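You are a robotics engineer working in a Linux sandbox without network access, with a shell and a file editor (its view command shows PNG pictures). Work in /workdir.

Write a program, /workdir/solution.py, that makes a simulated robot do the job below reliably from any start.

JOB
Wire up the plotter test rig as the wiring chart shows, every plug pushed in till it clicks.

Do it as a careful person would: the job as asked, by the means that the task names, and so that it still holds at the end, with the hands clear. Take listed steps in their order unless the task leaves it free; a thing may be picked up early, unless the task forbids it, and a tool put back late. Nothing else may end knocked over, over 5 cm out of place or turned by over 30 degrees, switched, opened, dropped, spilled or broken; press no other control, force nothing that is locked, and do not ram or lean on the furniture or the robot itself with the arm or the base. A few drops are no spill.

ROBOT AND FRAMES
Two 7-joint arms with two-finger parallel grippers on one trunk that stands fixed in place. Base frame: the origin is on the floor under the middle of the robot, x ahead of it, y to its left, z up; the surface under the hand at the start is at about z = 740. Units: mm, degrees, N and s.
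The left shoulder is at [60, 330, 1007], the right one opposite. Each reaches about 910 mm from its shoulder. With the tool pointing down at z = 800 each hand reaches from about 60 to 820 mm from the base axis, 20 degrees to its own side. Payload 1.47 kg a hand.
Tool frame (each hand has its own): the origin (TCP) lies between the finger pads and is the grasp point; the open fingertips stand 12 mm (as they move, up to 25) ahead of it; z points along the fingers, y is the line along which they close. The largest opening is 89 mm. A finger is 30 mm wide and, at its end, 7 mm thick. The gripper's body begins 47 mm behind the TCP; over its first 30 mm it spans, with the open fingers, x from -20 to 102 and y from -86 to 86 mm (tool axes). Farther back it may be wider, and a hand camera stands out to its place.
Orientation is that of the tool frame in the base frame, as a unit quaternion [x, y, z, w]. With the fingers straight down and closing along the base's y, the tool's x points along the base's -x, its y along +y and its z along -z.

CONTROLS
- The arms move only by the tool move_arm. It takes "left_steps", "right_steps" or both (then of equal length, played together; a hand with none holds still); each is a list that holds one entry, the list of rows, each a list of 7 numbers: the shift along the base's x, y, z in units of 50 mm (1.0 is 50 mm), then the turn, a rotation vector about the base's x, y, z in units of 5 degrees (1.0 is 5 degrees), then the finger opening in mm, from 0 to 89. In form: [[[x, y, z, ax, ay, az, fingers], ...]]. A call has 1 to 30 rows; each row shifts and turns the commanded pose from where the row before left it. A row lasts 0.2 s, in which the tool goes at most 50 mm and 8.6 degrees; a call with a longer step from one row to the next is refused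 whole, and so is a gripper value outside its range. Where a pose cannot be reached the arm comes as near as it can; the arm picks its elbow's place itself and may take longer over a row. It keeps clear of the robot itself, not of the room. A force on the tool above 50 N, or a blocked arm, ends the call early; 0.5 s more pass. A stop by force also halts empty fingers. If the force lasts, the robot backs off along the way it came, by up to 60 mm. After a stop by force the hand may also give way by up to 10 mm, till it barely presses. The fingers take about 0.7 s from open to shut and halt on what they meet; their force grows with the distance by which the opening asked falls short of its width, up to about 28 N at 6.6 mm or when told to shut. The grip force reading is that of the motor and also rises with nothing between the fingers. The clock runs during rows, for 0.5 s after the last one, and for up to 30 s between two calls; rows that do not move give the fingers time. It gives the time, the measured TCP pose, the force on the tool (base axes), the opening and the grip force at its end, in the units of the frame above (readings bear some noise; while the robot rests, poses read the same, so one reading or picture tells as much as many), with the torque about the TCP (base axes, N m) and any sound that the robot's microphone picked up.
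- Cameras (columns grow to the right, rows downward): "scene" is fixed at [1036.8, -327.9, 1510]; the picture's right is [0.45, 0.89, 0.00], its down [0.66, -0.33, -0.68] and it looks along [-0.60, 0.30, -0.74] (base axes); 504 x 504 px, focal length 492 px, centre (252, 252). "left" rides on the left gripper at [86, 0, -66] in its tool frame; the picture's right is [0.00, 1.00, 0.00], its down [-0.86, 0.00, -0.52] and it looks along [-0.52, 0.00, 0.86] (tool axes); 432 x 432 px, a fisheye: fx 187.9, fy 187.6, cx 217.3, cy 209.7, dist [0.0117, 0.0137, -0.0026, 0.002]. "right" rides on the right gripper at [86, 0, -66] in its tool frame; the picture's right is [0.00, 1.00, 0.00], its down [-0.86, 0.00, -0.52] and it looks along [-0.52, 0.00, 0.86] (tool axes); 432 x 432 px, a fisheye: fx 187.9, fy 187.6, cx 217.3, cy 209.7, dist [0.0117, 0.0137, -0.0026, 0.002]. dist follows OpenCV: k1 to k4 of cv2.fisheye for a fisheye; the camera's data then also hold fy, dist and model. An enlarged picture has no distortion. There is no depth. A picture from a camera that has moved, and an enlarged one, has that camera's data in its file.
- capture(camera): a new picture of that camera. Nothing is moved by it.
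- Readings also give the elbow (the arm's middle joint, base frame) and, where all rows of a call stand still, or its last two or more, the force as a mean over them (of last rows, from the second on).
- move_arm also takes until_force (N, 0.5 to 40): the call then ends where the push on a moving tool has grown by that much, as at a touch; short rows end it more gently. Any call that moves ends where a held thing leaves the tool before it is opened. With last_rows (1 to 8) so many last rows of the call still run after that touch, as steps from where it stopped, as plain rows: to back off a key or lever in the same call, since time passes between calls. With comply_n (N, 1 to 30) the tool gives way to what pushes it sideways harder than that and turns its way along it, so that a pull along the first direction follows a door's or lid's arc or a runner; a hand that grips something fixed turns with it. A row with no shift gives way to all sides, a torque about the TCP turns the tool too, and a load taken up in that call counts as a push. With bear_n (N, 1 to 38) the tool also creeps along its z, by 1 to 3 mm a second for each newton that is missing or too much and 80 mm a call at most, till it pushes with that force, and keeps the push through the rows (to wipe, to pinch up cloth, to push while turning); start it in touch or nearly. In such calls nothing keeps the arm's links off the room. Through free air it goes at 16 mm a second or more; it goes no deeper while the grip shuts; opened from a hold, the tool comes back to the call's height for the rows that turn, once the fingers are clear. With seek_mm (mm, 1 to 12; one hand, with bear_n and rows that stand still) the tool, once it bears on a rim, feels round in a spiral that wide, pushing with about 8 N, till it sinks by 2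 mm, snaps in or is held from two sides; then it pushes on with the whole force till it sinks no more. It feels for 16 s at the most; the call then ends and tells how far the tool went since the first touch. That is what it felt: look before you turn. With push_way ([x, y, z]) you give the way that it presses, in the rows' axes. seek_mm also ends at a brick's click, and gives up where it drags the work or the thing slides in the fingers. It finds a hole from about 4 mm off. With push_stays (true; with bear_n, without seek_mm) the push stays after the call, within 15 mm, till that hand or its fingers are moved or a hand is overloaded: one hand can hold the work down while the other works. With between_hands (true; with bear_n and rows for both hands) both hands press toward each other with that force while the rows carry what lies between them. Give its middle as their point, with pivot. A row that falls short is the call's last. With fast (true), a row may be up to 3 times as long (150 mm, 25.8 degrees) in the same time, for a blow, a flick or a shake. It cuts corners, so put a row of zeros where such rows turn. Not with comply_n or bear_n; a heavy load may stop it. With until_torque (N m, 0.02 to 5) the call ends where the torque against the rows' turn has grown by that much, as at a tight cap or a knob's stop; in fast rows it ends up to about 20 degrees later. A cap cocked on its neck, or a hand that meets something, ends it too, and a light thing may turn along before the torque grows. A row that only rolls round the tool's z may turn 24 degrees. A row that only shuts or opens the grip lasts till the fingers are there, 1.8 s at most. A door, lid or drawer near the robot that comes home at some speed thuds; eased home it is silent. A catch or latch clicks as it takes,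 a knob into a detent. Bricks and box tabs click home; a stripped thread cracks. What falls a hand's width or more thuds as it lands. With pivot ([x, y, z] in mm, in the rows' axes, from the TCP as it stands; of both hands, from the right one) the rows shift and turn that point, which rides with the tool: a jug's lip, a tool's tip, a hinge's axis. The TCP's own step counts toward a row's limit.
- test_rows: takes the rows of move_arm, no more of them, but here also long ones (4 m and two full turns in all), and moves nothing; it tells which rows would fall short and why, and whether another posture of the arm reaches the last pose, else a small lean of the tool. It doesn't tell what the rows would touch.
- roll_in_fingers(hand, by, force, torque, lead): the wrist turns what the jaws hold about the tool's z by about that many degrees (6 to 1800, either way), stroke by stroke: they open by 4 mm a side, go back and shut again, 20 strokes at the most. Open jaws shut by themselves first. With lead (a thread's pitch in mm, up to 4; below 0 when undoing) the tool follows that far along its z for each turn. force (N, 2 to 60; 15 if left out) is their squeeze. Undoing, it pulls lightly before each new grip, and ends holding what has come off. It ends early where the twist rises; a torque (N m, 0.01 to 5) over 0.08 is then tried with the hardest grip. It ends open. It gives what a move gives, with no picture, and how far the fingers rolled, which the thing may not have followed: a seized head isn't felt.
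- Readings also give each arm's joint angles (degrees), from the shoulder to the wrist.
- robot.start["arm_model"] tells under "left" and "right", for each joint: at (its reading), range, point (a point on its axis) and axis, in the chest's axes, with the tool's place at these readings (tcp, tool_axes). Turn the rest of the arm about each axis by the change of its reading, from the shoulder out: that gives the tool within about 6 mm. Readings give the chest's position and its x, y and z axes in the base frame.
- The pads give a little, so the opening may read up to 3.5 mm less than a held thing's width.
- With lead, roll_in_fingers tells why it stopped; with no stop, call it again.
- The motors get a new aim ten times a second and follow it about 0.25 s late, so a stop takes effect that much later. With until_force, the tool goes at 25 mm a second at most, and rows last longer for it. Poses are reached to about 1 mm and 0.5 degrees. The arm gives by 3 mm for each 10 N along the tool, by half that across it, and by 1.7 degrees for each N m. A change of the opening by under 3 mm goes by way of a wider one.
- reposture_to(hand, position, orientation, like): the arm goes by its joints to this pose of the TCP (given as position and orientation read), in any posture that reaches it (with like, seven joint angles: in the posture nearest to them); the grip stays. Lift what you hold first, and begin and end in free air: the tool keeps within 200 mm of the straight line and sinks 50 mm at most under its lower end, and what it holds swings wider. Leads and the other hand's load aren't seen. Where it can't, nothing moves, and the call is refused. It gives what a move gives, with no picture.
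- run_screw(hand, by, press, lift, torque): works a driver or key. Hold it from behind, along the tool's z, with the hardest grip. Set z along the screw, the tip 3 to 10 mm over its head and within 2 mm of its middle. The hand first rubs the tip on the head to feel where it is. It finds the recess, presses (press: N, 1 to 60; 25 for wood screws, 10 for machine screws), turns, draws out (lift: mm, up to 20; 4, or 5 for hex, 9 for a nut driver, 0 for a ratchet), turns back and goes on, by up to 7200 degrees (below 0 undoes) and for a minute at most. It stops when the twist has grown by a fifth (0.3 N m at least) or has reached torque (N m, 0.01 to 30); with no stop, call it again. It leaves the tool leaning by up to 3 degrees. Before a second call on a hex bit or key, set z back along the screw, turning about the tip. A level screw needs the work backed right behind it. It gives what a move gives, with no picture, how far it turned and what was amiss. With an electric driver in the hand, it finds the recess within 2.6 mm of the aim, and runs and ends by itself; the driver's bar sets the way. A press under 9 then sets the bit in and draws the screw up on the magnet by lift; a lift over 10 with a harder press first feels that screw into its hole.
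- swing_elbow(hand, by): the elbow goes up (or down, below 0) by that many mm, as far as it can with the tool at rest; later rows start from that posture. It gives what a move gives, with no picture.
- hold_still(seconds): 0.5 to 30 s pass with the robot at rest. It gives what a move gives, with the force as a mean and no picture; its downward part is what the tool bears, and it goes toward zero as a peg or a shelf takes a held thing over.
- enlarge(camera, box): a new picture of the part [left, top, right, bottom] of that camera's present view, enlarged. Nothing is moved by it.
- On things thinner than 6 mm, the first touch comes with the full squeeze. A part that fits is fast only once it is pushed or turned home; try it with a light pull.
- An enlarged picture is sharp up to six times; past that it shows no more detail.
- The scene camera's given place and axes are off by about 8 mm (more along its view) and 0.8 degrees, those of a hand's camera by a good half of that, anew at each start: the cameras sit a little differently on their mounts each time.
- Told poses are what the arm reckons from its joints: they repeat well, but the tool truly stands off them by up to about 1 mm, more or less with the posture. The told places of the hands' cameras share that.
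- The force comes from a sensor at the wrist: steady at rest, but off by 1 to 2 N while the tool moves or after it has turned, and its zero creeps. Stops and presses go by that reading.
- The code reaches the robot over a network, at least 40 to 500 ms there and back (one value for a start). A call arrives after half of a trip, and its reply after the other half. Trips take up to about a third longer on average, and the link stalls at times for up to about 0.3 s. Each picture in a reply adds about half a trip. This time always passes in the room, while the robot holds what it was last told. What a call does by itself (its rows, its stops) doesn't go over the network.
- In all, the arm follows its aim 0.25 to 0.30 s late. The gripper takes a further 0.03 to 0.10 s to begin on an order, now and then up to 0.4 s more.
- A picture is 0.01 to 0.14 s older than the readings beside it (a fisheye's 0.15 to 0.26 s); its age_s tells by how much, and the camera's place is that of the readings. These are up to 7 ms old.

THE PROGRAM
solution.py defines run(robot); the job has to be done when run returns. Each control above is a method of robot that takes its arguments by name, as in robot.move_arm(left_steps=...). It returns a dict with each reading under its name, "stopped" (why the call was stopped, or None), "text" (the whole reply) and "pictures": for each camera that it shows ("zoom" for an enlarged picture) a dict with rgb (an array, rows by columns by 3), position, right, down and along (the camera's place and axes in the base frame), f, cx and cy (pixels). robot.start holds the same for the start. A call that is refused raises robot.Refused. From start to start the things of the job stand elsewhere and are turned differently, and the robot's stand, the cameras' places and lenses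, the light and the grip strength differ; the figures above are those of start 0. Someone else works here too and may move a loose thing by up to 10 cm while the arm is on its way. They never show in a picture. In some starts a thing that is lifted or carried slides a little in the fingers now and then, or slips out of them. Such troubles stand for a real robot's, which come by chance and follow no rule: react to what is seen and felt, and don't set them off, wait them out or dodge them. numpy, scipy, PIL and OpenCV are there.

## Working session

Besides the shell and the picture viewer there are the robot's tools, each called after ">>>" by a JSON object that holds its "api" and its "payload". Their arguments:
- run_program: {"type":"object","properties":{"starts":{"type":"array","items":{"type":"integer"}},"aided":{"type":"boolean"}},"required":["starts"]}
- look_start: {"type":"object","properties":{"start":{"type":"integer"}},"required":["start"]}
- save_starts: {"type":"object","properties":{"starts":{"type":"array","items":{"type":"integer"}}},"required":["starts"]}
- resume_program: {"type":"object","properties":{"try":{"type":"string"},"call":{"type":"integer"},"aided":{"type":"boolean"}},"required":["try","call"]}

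Start 0 reads:
clock: 0.0
left_position: [378.5, 100.1, 1104.4]
left_orientation: [0.0, 1.0, 0.0, 0.0]
left_contact_force: [0.0, 0.0, 0.0]
left_moment: [0.0, 0.0, 0.0]
left_finger_gap: 88.8
left_grasp_force: 0.1
left_joint angles: [42.2, -16.2, -5.3, 111.0, -1.5, 85.1, -142.8]
left_elbow: [40.0, 355.0, 1303.1]
right_position: [415.1, -204.9, 1043.2]
right_orientation: [0.001, 1.0, 0.0, 0.001]
right_contact_force: [0.0, 0.0, 0.0]
right_moment: [0.0, 0.0, 0.0]
right_finger_gap: 88.8
right_grasp_force: 0.0
right_joint angles: [80.3, -32.9, -47.5, 123.2, -24.0, 81.2, -138.3]
right_elbow: [76.1, -464.1, 1272.0]
chest position: [-0.2, 0.0, 1006.9]
chest axes: [[1.0, 0.0, 0.0], [0.0, 1.0, 0.0], [0.0, 0.0, 1.0]]
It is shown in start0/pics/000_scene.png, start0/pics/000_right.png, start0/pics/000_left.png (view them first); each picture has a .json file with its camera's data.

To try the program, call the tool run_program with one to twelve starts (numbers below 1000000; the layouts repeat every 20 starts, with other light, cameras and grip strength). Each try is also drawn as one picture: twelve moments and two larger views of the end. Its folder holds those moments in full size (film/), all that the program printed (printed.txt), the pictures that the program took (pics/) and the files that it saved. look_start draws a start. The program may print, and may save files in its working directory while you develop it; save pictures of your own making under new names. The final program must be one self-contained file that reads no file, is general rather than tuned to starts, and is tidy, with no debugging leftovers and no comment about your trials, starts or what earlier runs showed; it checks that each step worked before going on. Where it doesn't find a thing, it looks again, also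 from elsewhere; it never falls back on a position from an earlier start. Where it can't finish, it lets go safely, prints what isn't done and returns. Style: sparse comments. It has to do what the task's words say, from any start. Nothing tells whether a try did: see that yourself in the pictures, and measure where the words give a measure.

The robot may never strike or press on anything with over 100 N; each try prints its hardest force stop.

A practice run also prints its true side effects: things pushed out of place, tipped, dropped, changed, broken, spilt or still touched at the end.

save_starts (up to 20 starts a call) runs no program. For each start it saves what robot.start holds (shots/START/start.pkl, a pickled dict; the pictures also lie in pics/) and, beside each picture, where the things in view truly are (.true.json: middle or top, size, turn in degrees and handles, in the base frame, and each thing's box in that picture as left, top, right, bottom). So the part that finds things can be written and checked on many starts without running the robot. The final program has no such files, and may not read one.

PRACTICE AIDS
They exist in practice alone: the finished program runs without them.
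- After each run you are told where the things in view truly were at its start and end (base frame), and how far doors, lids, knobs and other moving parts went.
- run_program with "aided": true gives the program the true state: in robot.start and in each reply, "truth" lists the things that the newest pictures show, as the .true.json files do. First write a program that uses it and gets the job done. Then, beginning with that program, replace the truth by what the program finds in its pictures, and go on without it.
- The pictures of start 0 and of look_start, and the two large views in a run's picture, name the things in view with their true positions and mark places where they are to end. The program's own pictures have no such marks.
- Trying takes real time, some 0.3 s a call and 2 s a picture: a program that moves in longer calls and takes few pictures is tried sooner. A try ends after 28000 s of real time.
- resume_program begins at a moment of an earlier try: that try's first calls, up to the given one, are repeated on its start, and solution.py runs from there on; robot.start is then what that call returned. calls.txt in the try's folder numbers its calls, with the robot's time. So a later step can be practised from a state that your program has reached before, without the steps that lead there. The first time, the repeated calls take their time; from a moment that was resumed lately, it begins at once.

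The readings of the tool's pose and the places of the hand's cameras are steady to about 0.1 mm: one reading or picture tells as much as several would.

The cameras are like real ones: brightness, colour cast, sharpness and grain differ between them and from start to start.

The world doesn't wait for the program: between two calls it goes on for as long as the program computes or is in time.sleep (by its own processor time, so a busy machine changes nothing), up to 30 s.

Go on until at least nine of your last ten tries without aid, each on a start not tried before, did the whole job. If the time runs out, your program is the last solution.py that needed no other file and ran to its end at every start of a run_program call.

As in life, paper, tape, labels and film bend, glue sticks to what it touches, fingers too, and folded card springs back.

```bash
cd /workdir; ls -laR . | head -50; cat start0/pics/*.json; nproc; free -g; python3 -V; pip list 2>/dev/null
```

```text
.:
total 16
drwxr-xr-x  4 agent agent 4096 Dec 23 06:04 .
drwxr-xr-x 22 root  root  4096 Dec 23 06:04 ..
drwxr-xr-x  2 agent agent 4096 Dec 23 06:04 pics
drwxr-xr-x  3 agent agent 4096 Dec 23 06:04 start0

./pics:
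total 8
drwxr-xr-x 2 agent agent 4096 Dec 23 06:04 .
drwxr-xr-x 4 agent agent 4096 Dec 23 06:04 ..

./start0:
total 12
drwxr-xr-x 3 agent agent 4096 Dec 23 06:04 .
drwxr-xr-x 4 agent agent 4096 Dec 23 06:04 ..
drwxr-xr-x 2 agent agent 4096 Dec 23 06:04 pics

./start0/pics:
total 872
drwxr-xr-x 2 agent agent   4096 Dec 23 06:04 .
drwxr-xr-x 3 agent agent   4096 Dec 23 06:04 ..
-rw-r--r-- 1 agent agent    267 Jan  1  1970 000_left.json
-rw-r--r-- 1 agent agent 248592 Jan  1  1970 000_left.png
-rw-r--r-- 1 agent agent    269 Jan  1  1970 000_right.json
-rw-r--r-- 1 agent agent 235046 Jan  1  1970 000_right.png
-rw-r--r-- 1 agent agent    197 Jan  1  1970 000_scene.json
-rw-r--r-- 1 agent agent 381168 Jan  1  1970 000_scene.png
{"position": [291.6, 99.8, 1171.4], "right": [0.001, 1.0, -0.0005], "down": [0.8559, -0.0006, 0.5172], "along": [0.5172, -0.001, -0.8559], "f": 187.9, "cx": 217.3, "cy": 209.7, "fy": 187.6, "dist": [0.0117, 0.0137, -0.0026, 0.002], "model": "fisheye", "age_s": 0.246}{"position": [328.8, -205.9, 1109.1], "right": [0.0013, 1.0, -0.0007], "down": [0.8554, -0.0007, 0.518], "along": [0.518, -0.0013, -0.8554], "f": 187.9, "cx": 217.3, "cy": 209.7, "fy": 187.6, "dist": [0.0117, 0.0137, -0.0026, 0.002], "model": "fisheye", "age_s": 0.216}{"position": [1036.8, -327.9, 1510.0], "right": [0.4504, 0.8928, 0.0], "down": [0.6573, -0.3316, -0.6767], "along": [-0.6042, 0.3048, -0.7362], "f": 492.4, "cx": 252.0, "cy": 252.0, "age_s": 0.087}2
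               total        used        free      shared  buff/cache   available
Mem:               3           0           3           0           0           3
Swap:              0           0           0
Python 3.13.15
```

View /workdir/start0/pics/000_scene.png

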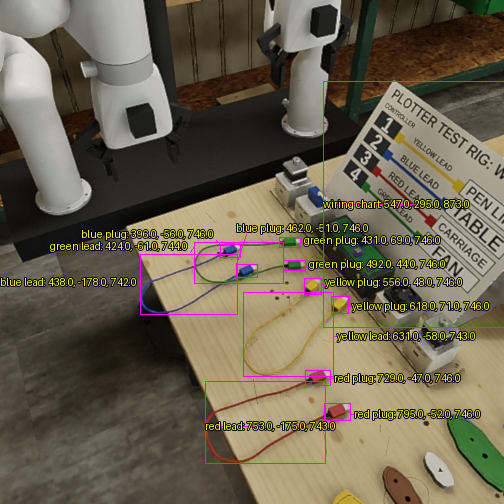

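View /workdir/start0/pics/000_right.png

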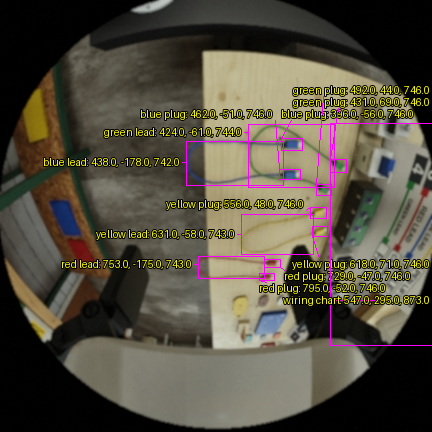

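View /workdir/start0/pics/000_left.png

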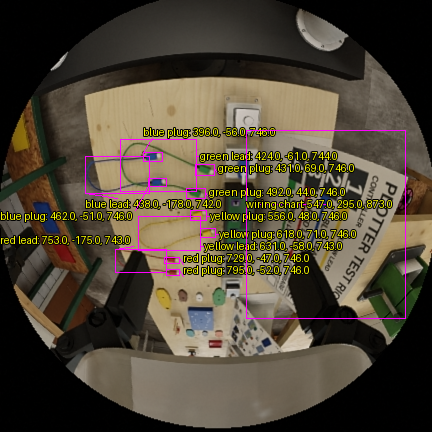

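>>> {"api": "save_starts", "payload": {"starts": [0,1,2,3,4,5,6,7,8,9,10,11,12,13,14,15,16,17,18,19]}}

```text
shots/0: start.pkl, pics/000_scene.true.json, pics/000_right.true.json, pics/000_left.true.json
shots/1: start.pkl, pics/000_scene.true.json, pics/000_right.true.json, pics/000_left.true.json
shots/2: start.pkl, pics/000_scene.true.json, pics/000_right.true.json, pics/000_left.true.json
shots/3: start.pkl, pics/000_scene.true.json, pics/000_right.true.json, pics/000_left.true.json
shots/4: start.pkl, pics/000_scene.true.json, pics/000_right.true.json, pics/000_left.true.json
shots/5: start.pkl, pics/000_scene.true.json, pics/000_right.true.json, pics/000_left.true.json
shots/6: start.pkl, pics/000_scene.true.json, pics/000_right.true.json, pics/000_left.true.json
shots/7: start.pkl, pics/000_scene.true.json, pics/000_right.true.json, pics/000_left.true.json
shots/8: start.pkl, pics/000_scene.true.json, pics/000_right.true.json, pics/000_left.true.json
shots/9: start.pkl, pics/000_scene.true.json, pics/000_right.true.json, pics/000_left.true.json
shots/10: start.pkl, pics/000_scene.true.json, pics/000_right.true.json, pics/000_left.true.json
shots/11: start.pkl, pics/000_scene.true.json, pics/000_right.true.json, pics/000_left.true.json
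shots/12: start.pkl, pics/000_scene.true.json, pics/000_right.true.json, pics/000_left.true.json
shots/13: start.pkl, pics/000_scene.true.json, pics/000_right.true.json, pics/000_left.true.json
shots/14: start.pkl, pics/000_scene.true.json, pics/000_right.true.json, pics/000_left.true.json
shots/15: start.pkl, pics/000_scene.true.json, pics/000_right.true.json, pics/000_left.true.json
shots/16: start.pkl, pics/000_scene.true.json, pics/000_right.true.json, pics/000_left.true.json
shots/17: start.pkl, pics/000_scene.true.json, pics/000_right.true.json, pics/000_left.true.json
shots/18: start.pkl, pics/000_scene.true.json, pics/000_right.true.json, pics/000_left.true.json
shots/19: start.pkl, pics/000_scene.true.json, pics/000_right.true.json, pics/000_left.true.json
```

```bash
cd /workdir; mkdir -p v; cat > mont.py <<'E'
import sys,cv2,numpy as np
def mont(files,out,cols,scale=1):
    ims=[cv2.imread(f) if isinstance(f,str) else f for f in files]
    h=max(i.shape[0] for i in ims);w=max(i.shape[1] for i in ims)
    rows=(len(ims)+cols-1)//cols
    M=np.zeros((rows*h,cols*w,3),np.uint8)
    for k,i in enumerate(ims):
        M[k//cols*h:k//cols*h+i.shape[0],k%cols*w:k%cols*w+i.shape[1]]=i
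    if scale!=1: M=cv2.resize(M,None,fx=scale,fy=scale,interpolation=cv2.INTER_CUBIC if scale>1 else cv2.INTER_AREA)
    cv2.imwrite(out,M)
if __name__=='__main__':
    mont(sys.argv[4:],sys.argv[1],int(sys.argv[2]),float(sys.argv[3]))
E
python3 mont.py v/a.png 3 1 shots/{0,1,2,3,4,5,6,7,8}/pics/000_scene.png; python3 mont.py v/b.png 4 0.85 shots/{9,10,11,12,13,14,15,16,17,18,19}/pics/000_scene.png
```

```text
(no output)
```

View /workdir/v/a.png

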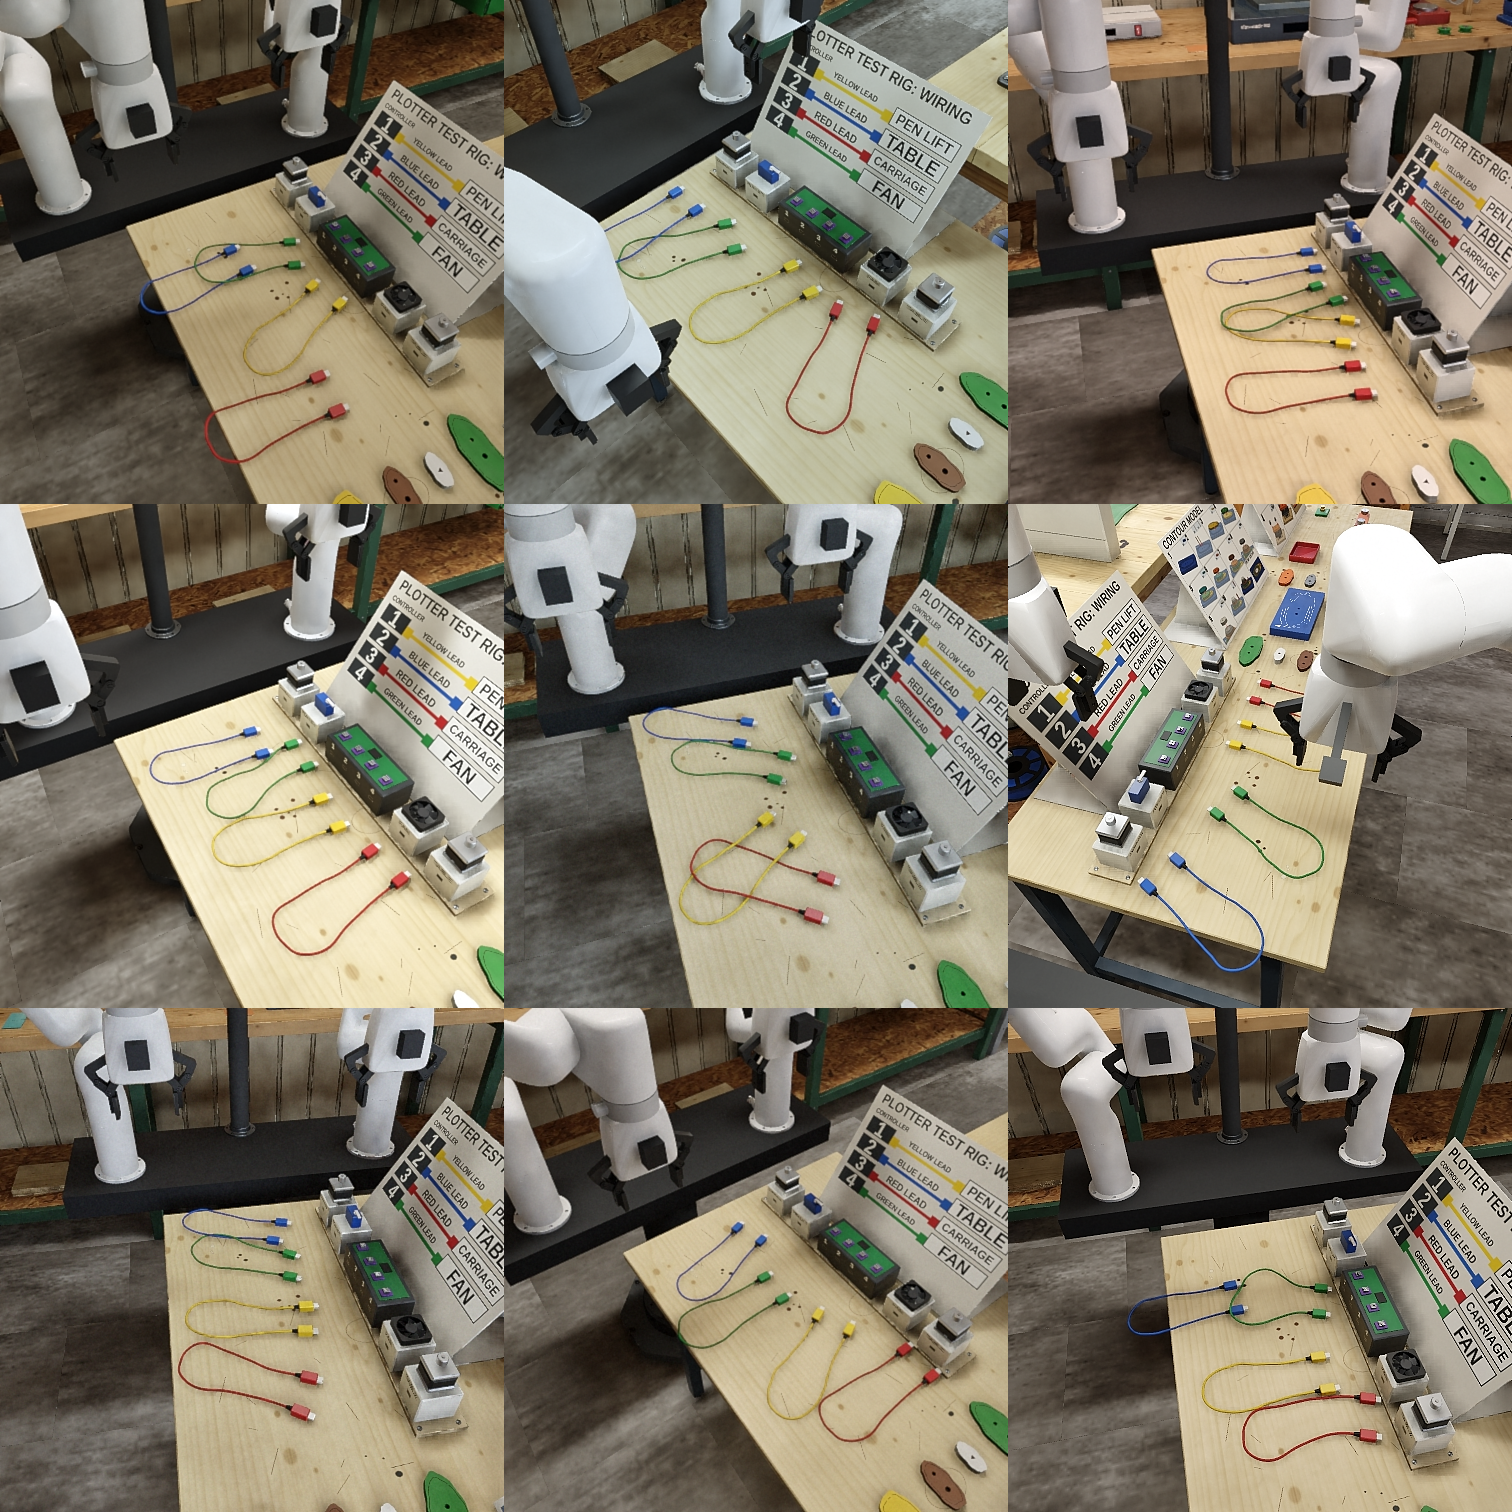

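View /workdir/v/b.png

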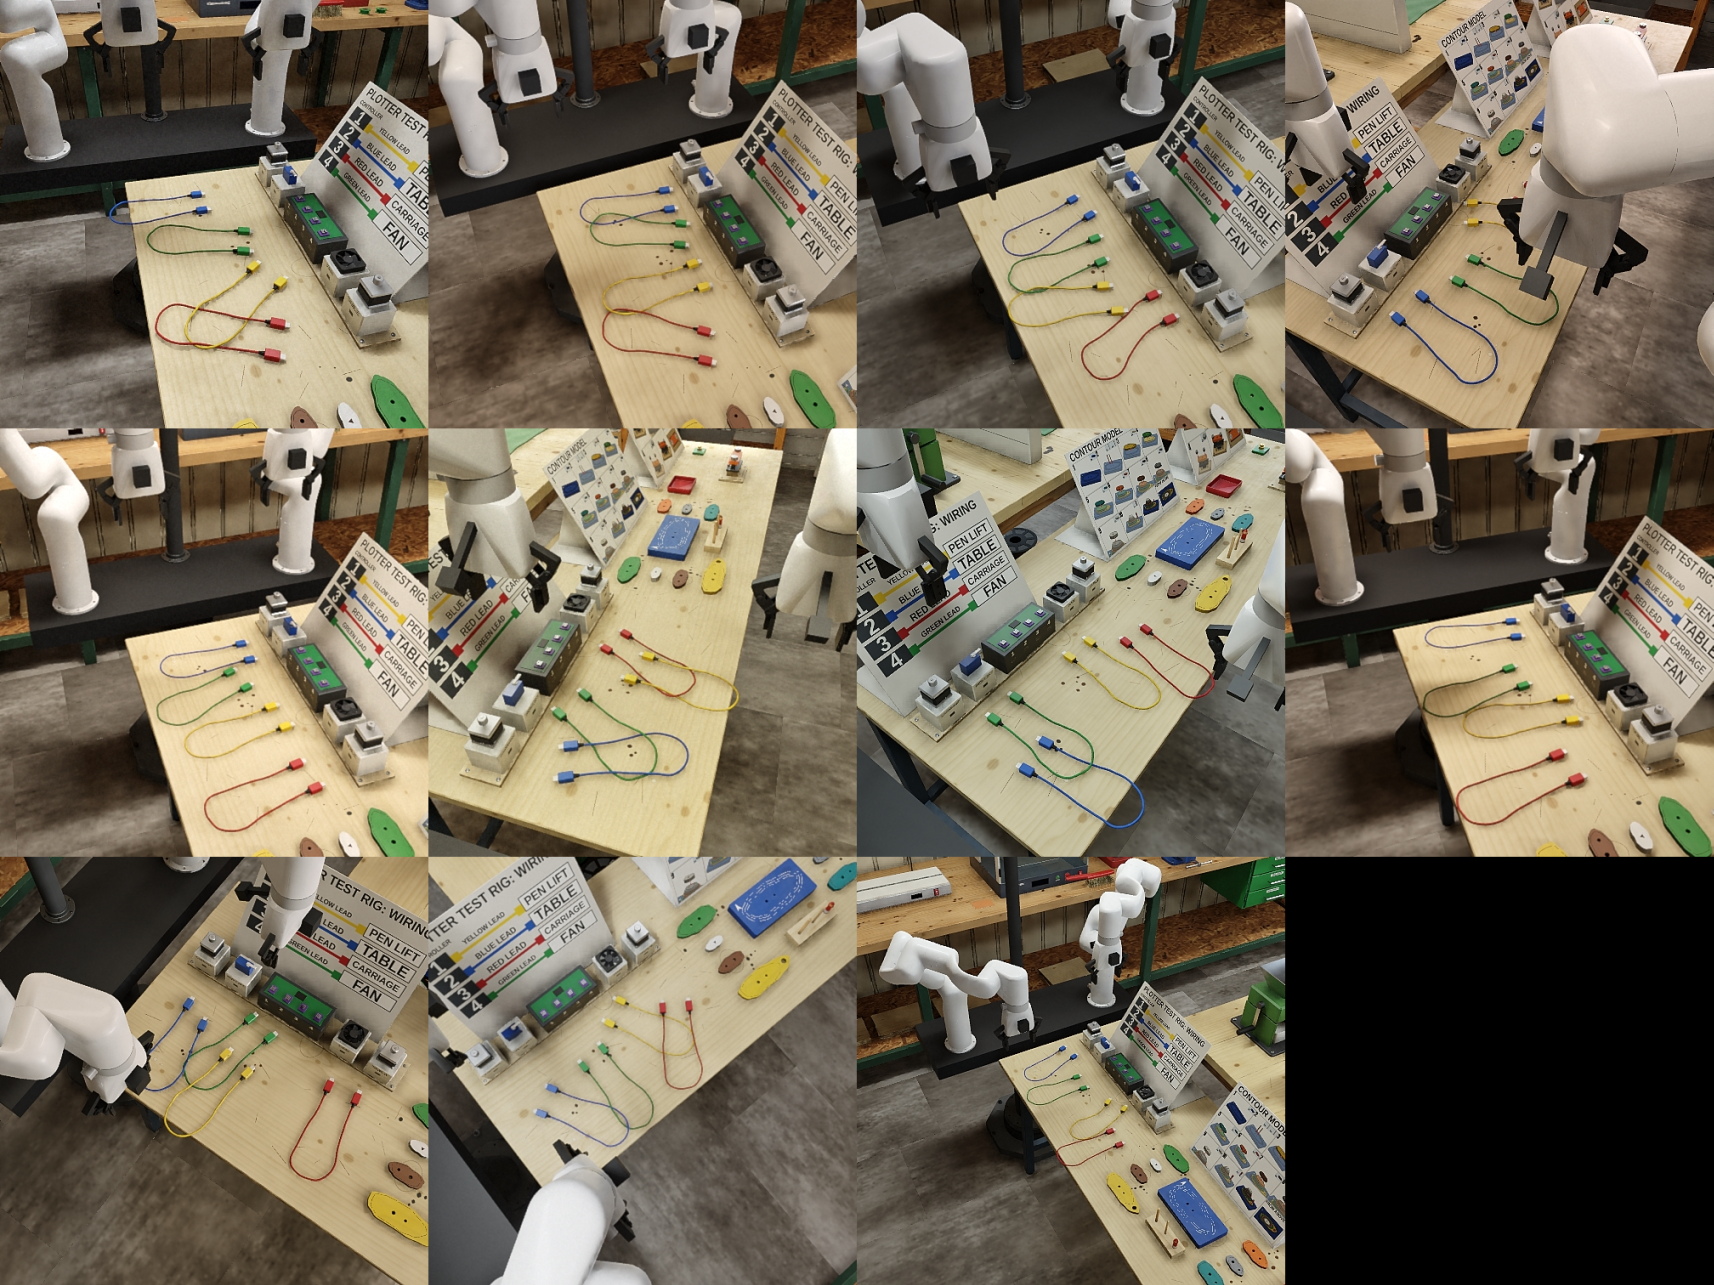

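```bash
cd /workdir; python3 -c "
import pickle,json
import numpy as np
for s in range(20):
    d=pickle.load(open(f'shots/{s}/start.pkl','rb'))
    th={}
    for c in ['scene','left','right']:
        for t in json.load(open(f'shots/{s}/pics/000_{c}.true.json'))['things']:
            th[(t['name'],tuple(t['centre']))]=t
    print(s,d['left_position'],d['right_position'],d['right_orientation'],d['chest position'],d['arm_model']['right']['point'][0],d['pictures']['scene']['position'],d['pictures']['scene']['f'],d['pictures']['right']['f'])
    print('   ',[(k[0][:3],[int(x) for x in k[1]],t.get('yaw')) for k,t in sorted(th.items()) if 'lead' not in k[0]])
"
```

```text
0 [378.5, 100.1, 1104.4] [415.1, -204.9, 1043.2] [0.001, 1.0, 0.0, 0.001] [-0.2, 0.0, 1006.9] [60.0, -330.0, 0.0] [1036.8 -327.9 1510. ] 492.4 187.9
    [('blu', [396, -56, 746], 5.0), ('blu', [462, -51, 746], 5.0), ('gre', [431, 69, 746], -22.0), ('gre', [492, 44, 746], -22.0), ('red', [729, -47, 746], -4.0), ('red', [795, -52, 746], -4.0), ('wir', [547, 295, 873], 1.0), ('yel', [556, 48, 746], 20.0), ('yel', [618, 71, 746], 20.0)]
1 [449.3, 111.5, 1098.4] [665.3, -330.5, 966.3] [0.0, 1.0, -0.001, 0.001] [-0.0, -0.1, 1007.1] [60.0, -330.0, 0.0] [ 942.  -395.4 1542.9] 549.1 187.9
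    [('blu', [262, 21, 746], -1.0), ('blu', [327, 20, 746], -2.0), ('con', [987, -119, 745], 0.0), ('gre', [393, 40, 746], -26.0), ('gre', [453, 12, 746], -26.0), ('red', [671, 51, 746], 22.0), ('red', [732, 76, 746], 22.0), ('wir', [475, 296, 873], -1.0), ('yel', [552, 61, 746], -13.0), ('yel', [616, 46, 746], -13.0)]
2 [381.0, 89.9, 1057.0] [549.8, -330.2, 1057.3] [0.001, 1.0, 0.0, 0.001] [-0.1, 0.0, 1007.0] [60.0, -330.0, 0.0] [1498.8 -342.2 1506.4] 692.4 187.9
    [('blu', [334, 77, 746], -4.0), ('blu', [399, 72, 746], -4.0), ('gre', [458, 52, 746], 9.0), ('gre', [514, 72, 747], 9.0), ('red', [693, 31, 746], -8.0), ('red', [759, 21, 746], -8.0), ('wir', [506, 297, 873], 0.0), ('yel', [576, 69, 746], -26.0), ('yel', [634, 38, 746], -26.0)]
3 [360.0, 153.8, 1083.5] [549.5, -330.0, 1084.4] [0.0, 1.0, 0.0, 0.0] [0.1, -0.0, 1007.0] [60.0, -330.0, 0.0] [1025.7 -326.2 1507.6] 530.6 187.9
    [('blu', [334, 20, 746], -6.0), ('blu', [399, 13, 746], -6.0), ('gre', [404, 76, 746], -3.0), ('gre', [470, 72, 746], -3.0), ('red', [679, 64, 746], 9.0), ('red', [744, 74, 746], 9.0), ('wir', [528, 290, 873], -1.0), ('yel', [547, 52, 746], -6.0), ('yel', [613, 45, 746], -6.0)]
4 [388.2, 49.5, 1058.5] [433.9, -329.9, 1059.1] [0.0, 1.0, 0.0, 0.0] [0.2, 0.1, 1006.9] [60.0, -330.0, 0.0] [1119.2 -285.7 1460.4] 520.2 187.9
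    [('blu', [320, -49, 746], -30.0), ('blu', [377, -82, 746], -30.0), ('gre', [437, -9, 746], -36.0), ('gre', [491, -48, 746], -36.0), ('red', [714, -41, 746], -39.0), ('red', [767, -84, 746], -38.0), ('wir', [530, 245, 873], 1.0), ('yel', [576, -94, 747], 28.0), ('yel', [632, -59, 747], 30.0)]
5 [357.7, 159.6, 1106.8] [423.6, -186.9, 1032.5] [0.001, 1.0, 0.0, -0.001] [-0.1, 0.0, 1007.1] [60.0, -330.0, 0.0] [   6.6 -205.5 1490. ] 479.4 187.9
    [('blu', [314, 80, 746], -25.0), ('blu', [374, 52, 746], -25.0), ('gre', [485, 19, 746], -24.0), ('gre', [546, -7, 746], -24.0), ('red', [812, 41, 746], -6.0), ('red', [877, 35, 746], -6.0), ('wir', [636, 289, 873], 1.0), ('yel', [665, 41, 746], -4.0), ('yel', [730, 37, 746], -4.0)]
6 [422.6, 188.9, 1052.9] [405.9, -222.2, 1055.9] [0.0, 1.0, 0.0, 0.0] [0.1, -0.0, 1007.1] [60.0, -330.0, 0.0] [1209.3 -182.5 1421. ] 506.3 187.9
    [('blu', [351, 25, 746], -19.0), ('blu', [409, -5, 746], -22.0), ('gre', [459, 19, 746], -31.0), ('gre', [523, 6, 746], -26.0), ('red', [757, -15, 746], -25.0), ('red', [814, -44, 746], -34.0), ('wir', [559, 288, 873], 1.0), ('yel', [605, 17, 746], -5.0), ('yel', [661, 2, 746], -9.0)]
7 [377.8, 102.8, 1096.0] [420.3, -193.5, 1013.6] [0.0, 1.0, 0.0, 0.0] [0.1, 0.0, 1006.8] [60.0, -330.0, 0.0] [1017.8 -402.6 1550.1] 490.4 187.9
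    [('blu', [357, 12, 746], 18.0), ('blu', [420, 32, 746], 18.0), ('gre', [507, -23, 746], -2.0), ('gre', [573, -25, 746], -2.0), ('red', [794, 89, 746], -1.0), ('red', [860, 89, 746], -1.0), ('wir', [611, 296, 873], 0.0), ('yel', [643, 9, 746], 24.0), ('yel', [704, 36, 746], 24.0)]
8 [380.2, 94.7, 1061.7] [352.7, -170.1, 1119.4] [0.0, 1.0, 0.001, 0.0] [-0.0, -0.1, 1007.1] [60.0, -330.0, 0.0] [1129.4 -172.5 1511. ] 496.8 187.9
    [('blu', [453, -100, 746], 2.0), ('blu', [519, -97, 746], 2.0), ('gre', [500, 81, 746], -20.0), ('gre', [562, 58, 746], -20.0), ('red', [753, 88, 746], -20.0), ('red', [815, 65, 746], -20.0), ('wir', [613, 291, 873], 0.0), ('yel', [656, 28, 746], -2.0), ('yel', [722, 26, 746], -2.0)]
9 [411.8, 211.8, 1057.7] [382.6, -84.8, 1075.7] [0.0, 1.0, 0.0, 0.0] [-0.0, -0.0, 1007.2] [60.0, -330.0, 0.0] [1258.5 -136.3 1378.5] 520.2 187.9
    [('blu', [376, 37, 746], -1.0), ('blu', [442, 36, 746], -1.0), ('gre', [539, 110, 746], -18.0), ('gre', [602, 90, 746], -18.0), ('red', [799, 93, 747], -26.0), ('red', [858, 62, 746], -27.0), ('wir', [593, 393, 873], 1.0), ('yel', [654, 95, 746], 35.0), ('yel', [708, 133, 746], 35.0)]
10 [381.3, 89.6, 1111.9] [401.6, -230.8, 1106.2] [0.002, 1.0, 0.003, -0.001] [-0.1, 0.1, 1007.0] [60.0, -330.0, 0.0] [1292.1 -361.4 1772.4] 692.4 187.9
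    [('blu', [340, 67, 746], -10.0), ('blu', [404, 54, 746], -11.0), ('gre', [457, 61, 746], -25.0), ('gre', [516, 32, 746], -27.0), ('red', [743, -13, 746], -39.0), ('red', [803, -39, 746], -35.0), ('wir', [559, 292, 873], 1.0), ('yel', [577, 36, 746], 1.0), ('yel', [643, 32, 746], -3.0)]
11 [376.0, 108.1, 1082.8] [549.7, -330.5, 1083.0] [0.001, 1.0, 0.001, 0.001] [0.1, 0.1, 1007.0] [60.0, -330.0, 0.0] [1233.1 -461.1 1779. ] 692.4 187.9
    [('blu', [333, -25, 746], 13.0), ('blu', [398, -11, 746], 12.0), ('gre', [467, -33, 746], 1.0), ('gre', [533, -50, 746], 2.0), ('red', [659, 7, 746], 2.0), ('red', [725, 9, 746], 2.0), ('wir', [537, 240, 873], 0.0), ('yel', [593, -76, 746], -20.0), ('yel', [661, -78, 746], -22.0)]
12 [430.0, 169.2, 1020.3] [397.5, -237.3, 1079.9] [0.0, 1.0, 0.0, 0.0] [0.1, 0.1, 1006.7] [60.0, -330.0, 0.0] [  86.8 -303.8 1504.8] 505.5 187.9
    [('blu', [380, 62, 746], -12.0), ('blu', [445, 49, 746], -12.0), ('gre', [510, 1, 746], -2.0), ('gre', [576, -1, 746], -2.0), ('red', [784, -9, 746], -3.0), ('red', [850, -13, 746], -3.0), ('wir', [566, 287, 873], 0.0), ('yel', [672, 56, 746], 30.0), ('yel', [729, 89, 746], 30.0)]
13 [359.6, 154.6, 1112.9] [353.5, -169.3, 1116.0] [0.001, 1.0, -0.001, 0.0] [0.0, -0.0, 1007.0] [60.0, -330.0, 0.0] [1490.6 -358.1 1659.2] 692.4 187.9
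    [('blu', [391, 43, 746], -1.0), ('blu', [457, 42, 746], -1.0), ('gre', [486, -19, 746], 17.0), ('gre', [549, 0, 746], 17.0), ('red', [794, 19, 746], 9.0), ('red', [859, 30, 746], 9.0), ('wir', [595, 292, 873], 0.0), ('yel', [626, 31, 746], 6.0), ('yel', [692, 38, 746], 6.0)]
14 [380.3, 92.7, 1065.5] [481.6, -313.6, 1011.9] [0.0, 1.0, -0.001, 0.0] [0.2, 0.1, 1007.0] [60.0, -330.0, 0.0] [ -66.4 -239.7 1452. ] 537.7 187.9
    [('blu', [308, 13, 747], 27.0), ('blu', [369, 30, 747], 24.0), ('gre', [429, 80, 746], -26.0), ('gre', [489, 51, 746], -27.0), ('red', [627, 57, 746], -22.0), ('red', [688, 31, 746], -23.0), ('wir', [546, 291, 873], 0.0), ('yel', [557, -23, 747], -4.0), ('yel', [632, -39, 747], -8.0)]
15 [304.3, 100.0, 1113.4] [549.2, -330.0, 965.7] [0.0, 1.0, 0.0, 0.0] [0.0, 0.1, 1007.1] [60.0, -330.0, 0.0] [  46.  -379.1 1514.6] 548.1 187.9
    [('blu', [318, -65, 746], 7.0), ('blu', [384, -57, 746], 7.0), ('gre', [363, 59, 746], 1.0), ('gre', [429, 60, 746], 0.0), ('red', [700, -35, 746], -13.0), ('red', [764, -49, 746], -13.0), ('wir', [468, 302, 873], 1.0), ('yel', [585, 40, 746], -7.0), ('yel', [651, 32, 746], -7.0)]
16 [370.9, 126.4, 1086.1] [421.8, -190.7, 1044.0] [0.001, 1.0, 0.0, 0.0] [0.0, 0.0, 1007.1] [60.0, -330.0, 0.0] [1482.  -383.9 1580.6] 692.4 187.9
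    [('blu', [341, 50, 746], -10.0), ('blu', [406, 39, 746], -10.0), ('gre', [513, -19, 746], 7.0), ('gre', [578, -11, 746], 7.0), ('red', [783, -23, 746], 8.0), ('red', [848, -15, 746], 8.0), ('wir', [604, 291, 873], -1.0), ('yel', [644, 53, 746], -9.0), ('yel', [709, 43, 746], -9.0)]
17 [497.7, 67.9, 1039.0] [433.3, -329.7, 1038.4] [-0.002, 1.0, -0.001, -0.001] [0.0, -0.0, 1007.1] [60.0, -330.0, 0.0] [ 757.4 -505.9 1987.9] 692.4 187.9
    [('blu', [329, -27, 746], 4.0), ('blu', [388, -53, 747], 13.0), ('gre', [469, 25, 746], -15.0), ('gre', [534, 11, 746], -16.0), ('red', [707, -11, 746], 9.0), ('red', [772, -1, 746], 9.0), ('wir', [536, 235, 873], 0.0), ('yel', [475, -82, 747], -8.0), ('yel', [540, -91, 746], -8.0)]
18 [376.2, 109.5, 1073.8] [432.6, -241.1, 1075.2] [0.0, 1.0, 0.0, 0.0] [-0.1, -0.1, 1007.0] [60.0, -330.0, 0.0] [ 535.4 -219.3 1710. ] 462.6 187.9
    [('blu', [377, -33, 746], 30.0), ('blu', [435, -1, 746], 28.0), ('gre', [528, -8, 746], 0.0), ('gre', [594, -3, 746], -1.0), ('red', [777, -16, 747], -36.0), ('red', [832, -55, 747], -34.0), ('wir', [585, 286, 873], 0.0), ('yel', [648, 38, 746], 25.0), ('yel', [707, 66, 746], 26.0)]
19 [358.4, 157.5, 1101.0] [451.2, -230.0, 1013.1] [0.0, 1.0, -0.001, 0.0] [0.1, -0.1, 1007.1] [60.0, -330.0, 0.0] [1860.6 -786.4 2323.3] 692.4 187.9
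    [('blu', [282, 22, 746], 16.0), ('blu', [345, 40, 746], 16.0), ('gre', [452, -5, 746], -4.0), ('gre', [518, -10, 746], -4.0), ('red', [746, -28, 746], -2.0), ('red', [812, -31, 746], -2.0), ('wir', [545, 292, 873], 0.0), ('yel', [622, 36, 746], 32.0), ('yel', [678, 71, 746], 32.0)]
```

```bash
cd /workdir; cat > solution.py <<'E'
import numpy as np, cv2
from scipy.spatial.transform import Rotation as R
def run(robot):
    print([a for a in dir(robot) if not a.startswith('_')])
    r=robot.enlarge(camera='scene',box=[260,140,350,230]); print(r['text'], {k:v for k,v in r['pictures']['zoom'].items() if k!='rgb'}, r['pictures']['zoom']['rgb'].shape)
    r=robot.enlarge(camera='scene',box=[300,205,400,305])
    r=robot.enlarge(camera='scene',box=[365,275,475,385])
    r=robot.enlarge(camera='scene',box=[290,350,370,430])
    r=robot.enlarge(camera='left',box=[190,90,290,190]); print(r['text'], {k:v for k,v in r['pictures']['zoom'].items() if k!='rgb'}, r['pictures']['zoom']['rgb'].shape)
    r=robot.enlarge(camera='left',box=[190,160,290,260])
    r=robot.enlarge(camera='left',box=[190,230,290,330])
    r=robot.move_arm(right_steps=[[[0,0,0,0,0,0,50]]*3]); print(r['text'], r['pictures'].keys())
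    print(robot.test_rows(right_steps=[[[4,3,-5,0,0,18,50]]])['text'])
    r=robot.hold_still(seconds=0.5); print(r['text'])
    r=robot.capture(camera='right'); print(r['text'],r.keys())
E
```

```text
(no output)
```

>>> {"api": "run_program", "payload": {"starts": [0]}}

```text
start 0: the program ran to its end; ended at 4 s after 11 calls; force stops 0; side effects: none; picture: runs/002_start0/film.png
truly, at the start (base frame, mm): yellow lead middle [631.0, -58.0, 743.0]; yellow plug middle [556.0, 48.0, 746.0], turned 20.0 degrees; yellow plug middle [618.0, 71.0, 746.0], turned 20.0 degrees; blue lead middle [438.0, -178.0, 742.0]; blue plug middle [396.0, -56.0, 746.0], turned 5.0 degrees; blue plug middle [462.0, -51.0, 746.0], turned 5.0 degrees; red lead middle [753.0, -175.0, 743.0]; red plug middle [729.0, -47.0, 746.0], turned -4.0 degrees; red plug middle [795.0, -52.0, 746.0], turned -4.0 degrees; green lead middle [424.0, -61.0, 744.0]; green plug middle [431.0, 69.0, 746.0], turned -22.0 degrees; green plug middle [492.0, 44.0, 746.0], turned -22.0 degrees; wiring chart middle [547.0, 295.0, 873.0], turned 1.0 degrees
truly, at the end (base frame, mm): yellow lead middle [631.0, -58.0, 743.0]; yellow plug middle [556.0, 48.0, 746.0], turned 20.0 degrees; yellow plug middle [618.0, 71.0, 746.0], turned 20.0 degrees; blue lead middle [438.0, -178.0, 742.0]; blue plug middle [396.0, -56.0, 746.0], turned 5.0 degrees; blue plug middle [462.0, -51.0, 746.0], turned 5.0 degrees; red lead middle [753.0, -175.0, 743.0]; red plug middle [729.0, -47.0, 746.0], turned -4.0 degrees; red plug middle [795.0, -52.0, 746.0], turned -4.0 degrees; green lead middle [424.0, -61.0, 744.0]; green plug middle [431.0, 69.0, 746.0], turned -22.0 degrees; green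 plug middle [492.0, 44.0, 746.0], turned -22.0 degrees; wiring chart middle [547.0, 295.0, 873.0], turned 1.0 degrees
['Refused', 'start']
5.60 times; it has an f, cx and cy of its own {'position': array([1036.8, -327.9, 1510. ]), 'right': array([0.4504, 0.8928, 0.    ]), 'down': array([ 0.6573, -0.3316, -0.6767]), 'along': array([-0.6042,  0.3048, -0.7362]), 'f': 2757.2, 'cx': -44.8, 'cy': 627.2, 'age_s': 0.078} (504, 504, 3)
3.42 times; it has an f, cx and cy of its own {'position': array([ 291.6,   99.8, 1171.4]), 'right': array([ 1.e-03,  1.e+00, -4.e-04]), 'down': array([ 8.559e-01, -7.000e-04,  5.172e-01]), 'along': array([ 0.5172, -0.0009, -0.8559]), 'f': 642.1, 'cx': 118.6, 'cy': 499.8, 'age_s': 0.23} (432, 432, 3)
clock: 3.0
left_position: [378.5, 100.1, 1104.4]
left_orientation: [0.0, 1.0, 0.0, 0.0]
left_contact_force: [0.0, -0.1, -0.1]
left_mean force: [0.07, -0.05, -0.02]
left_moment: [0.01, 0.0, 0.0]
left_finger_gap: 88.8
left_grasp_force: 0.1
left_joint angles: [42.2, -16.2, -5.3, 111.0, -1.5, 85.1, -142.8]
left_elbow: [40.0, 355.0, 1303.1]
right_position: [415.1, -204.9, 1043.2]
right_orientation: [0.001, 1.0, 0.0, 0.001]
right_contact_force: [0.1, 0.1, 0.1]
right_mean force: [0.12, 0.03, -0.03]
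right_moment: [-0.01, 0.01, 0.0]
right_finger_gap: 50.1
right_grasp_force: 0.2
right_joint angles: [80.3, -32.9, -47.5, 123.2, -24.0, 81.2, -138.3]
right_elbow: [76.1, -464.1, 1272.0]
right joints allow a turn about the tool's z of: [340.0, -80.0]
chest position: [-0.2, 0.0, 1006.9]
chest axes: [[1.0, 0.0, 0.0], [0.0, 1.0, 0.0], [0.0, 0.0, 1.0]] dict_keys([])
right hand would fall short: row 1 (row 1: joint 7 at its end (1 is at the shoulder); short by 103.0 mm and 27.0 degrees; another posture of the arm reaches the last pose)
clock: 4.2
left_position: [378.5, 100.1, 1104.4]
left_orientation: [0.0, 1.0, 0.0, 0.0]
left_contact_force: [0.3, 0.1, 0.0]
left_mean force: [-0.01, -0.05, -0.03]
left_moment: [-0.02, 0.04, -0.01]
left_finger_gap: 88.8
left_grasp_force: 0.0
left_joint angles: [42.2, -16.2, -5.3, 111.0, -1.5, 85.1, -142.8]
left_elbow: [40.0, 355.0, 1303.1]
right_position: [415.1, -205.0, 1043.2]
right_orientation: [0.001, 1.0, 0.0, 0.001]
right_contact_force: [0.1, 0.1, 0.2]
right_mean force: [0.11, 0.02, 0.09]
right_moment: [-0.02, 0.01, 0.0]
right_finger_gap: 50.1
right_grasp_force: 0.1
right_joint angles: [80.3, -32.9, -47.5, 123.2, -24.0, 81.2, -138.3]
right_elbow: [76.1, -464.1, 1272.0]
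chest position: [-0.2, 0.0, 1006.9]
chest axes: [[1.0, 0.0, 0.0], [0.0, 1.0, 0.0], [0.0, 0.0, 1.0]]
taken dict_keys(['stopped', 'text', 'taken', 'pictures'])
```

```bash
cd /workdir; ls -R runs/002_start0; cat runs/002_start0/calls.txt; python3 mont.py v/a.png 3 1 runs/002_start0/pics/*zoom*.png
```

```text
runs/002_start0:
calls.txt
film
film.png
pics
printed.txt
solution.py

runs/002_start0/film:
00_0s.png
01_0s.png
02_0s.png
03_0s.png
04_0s.png
05_0s.png
06_4s.png
07_4s.png
08_4s.png
09_4s.png
10_4s.png
11_4s.png

runs/002_start0/pics:
000_left.json
000_left.png
000_right.json
000_right.png
000_scene.json
000_scene.png
001_zoom.json
001_zoom.png
002_zoom.json
002_zoom.png
003_zoom.json
003_zoom.png
004_zoom.json
004_zoom.png
005_zoom.json
005_zoom.png
006_zoom.json
006_zoom.png
007_zoom.json
007_zoom.png
011_right.json
011_right.png
1 0.1 s enlarge
2 0.3 s enlarge
3 0.5 s enlarge
4 0.7 s enlarge
5 0.9 s enlarge
6 1.1 s enlarge
7 1.3 s enlarge
8 3.0 s move_arm
9 3.1 s test_rows
10 4.2 s hold_still
11 4.3 s capture
```

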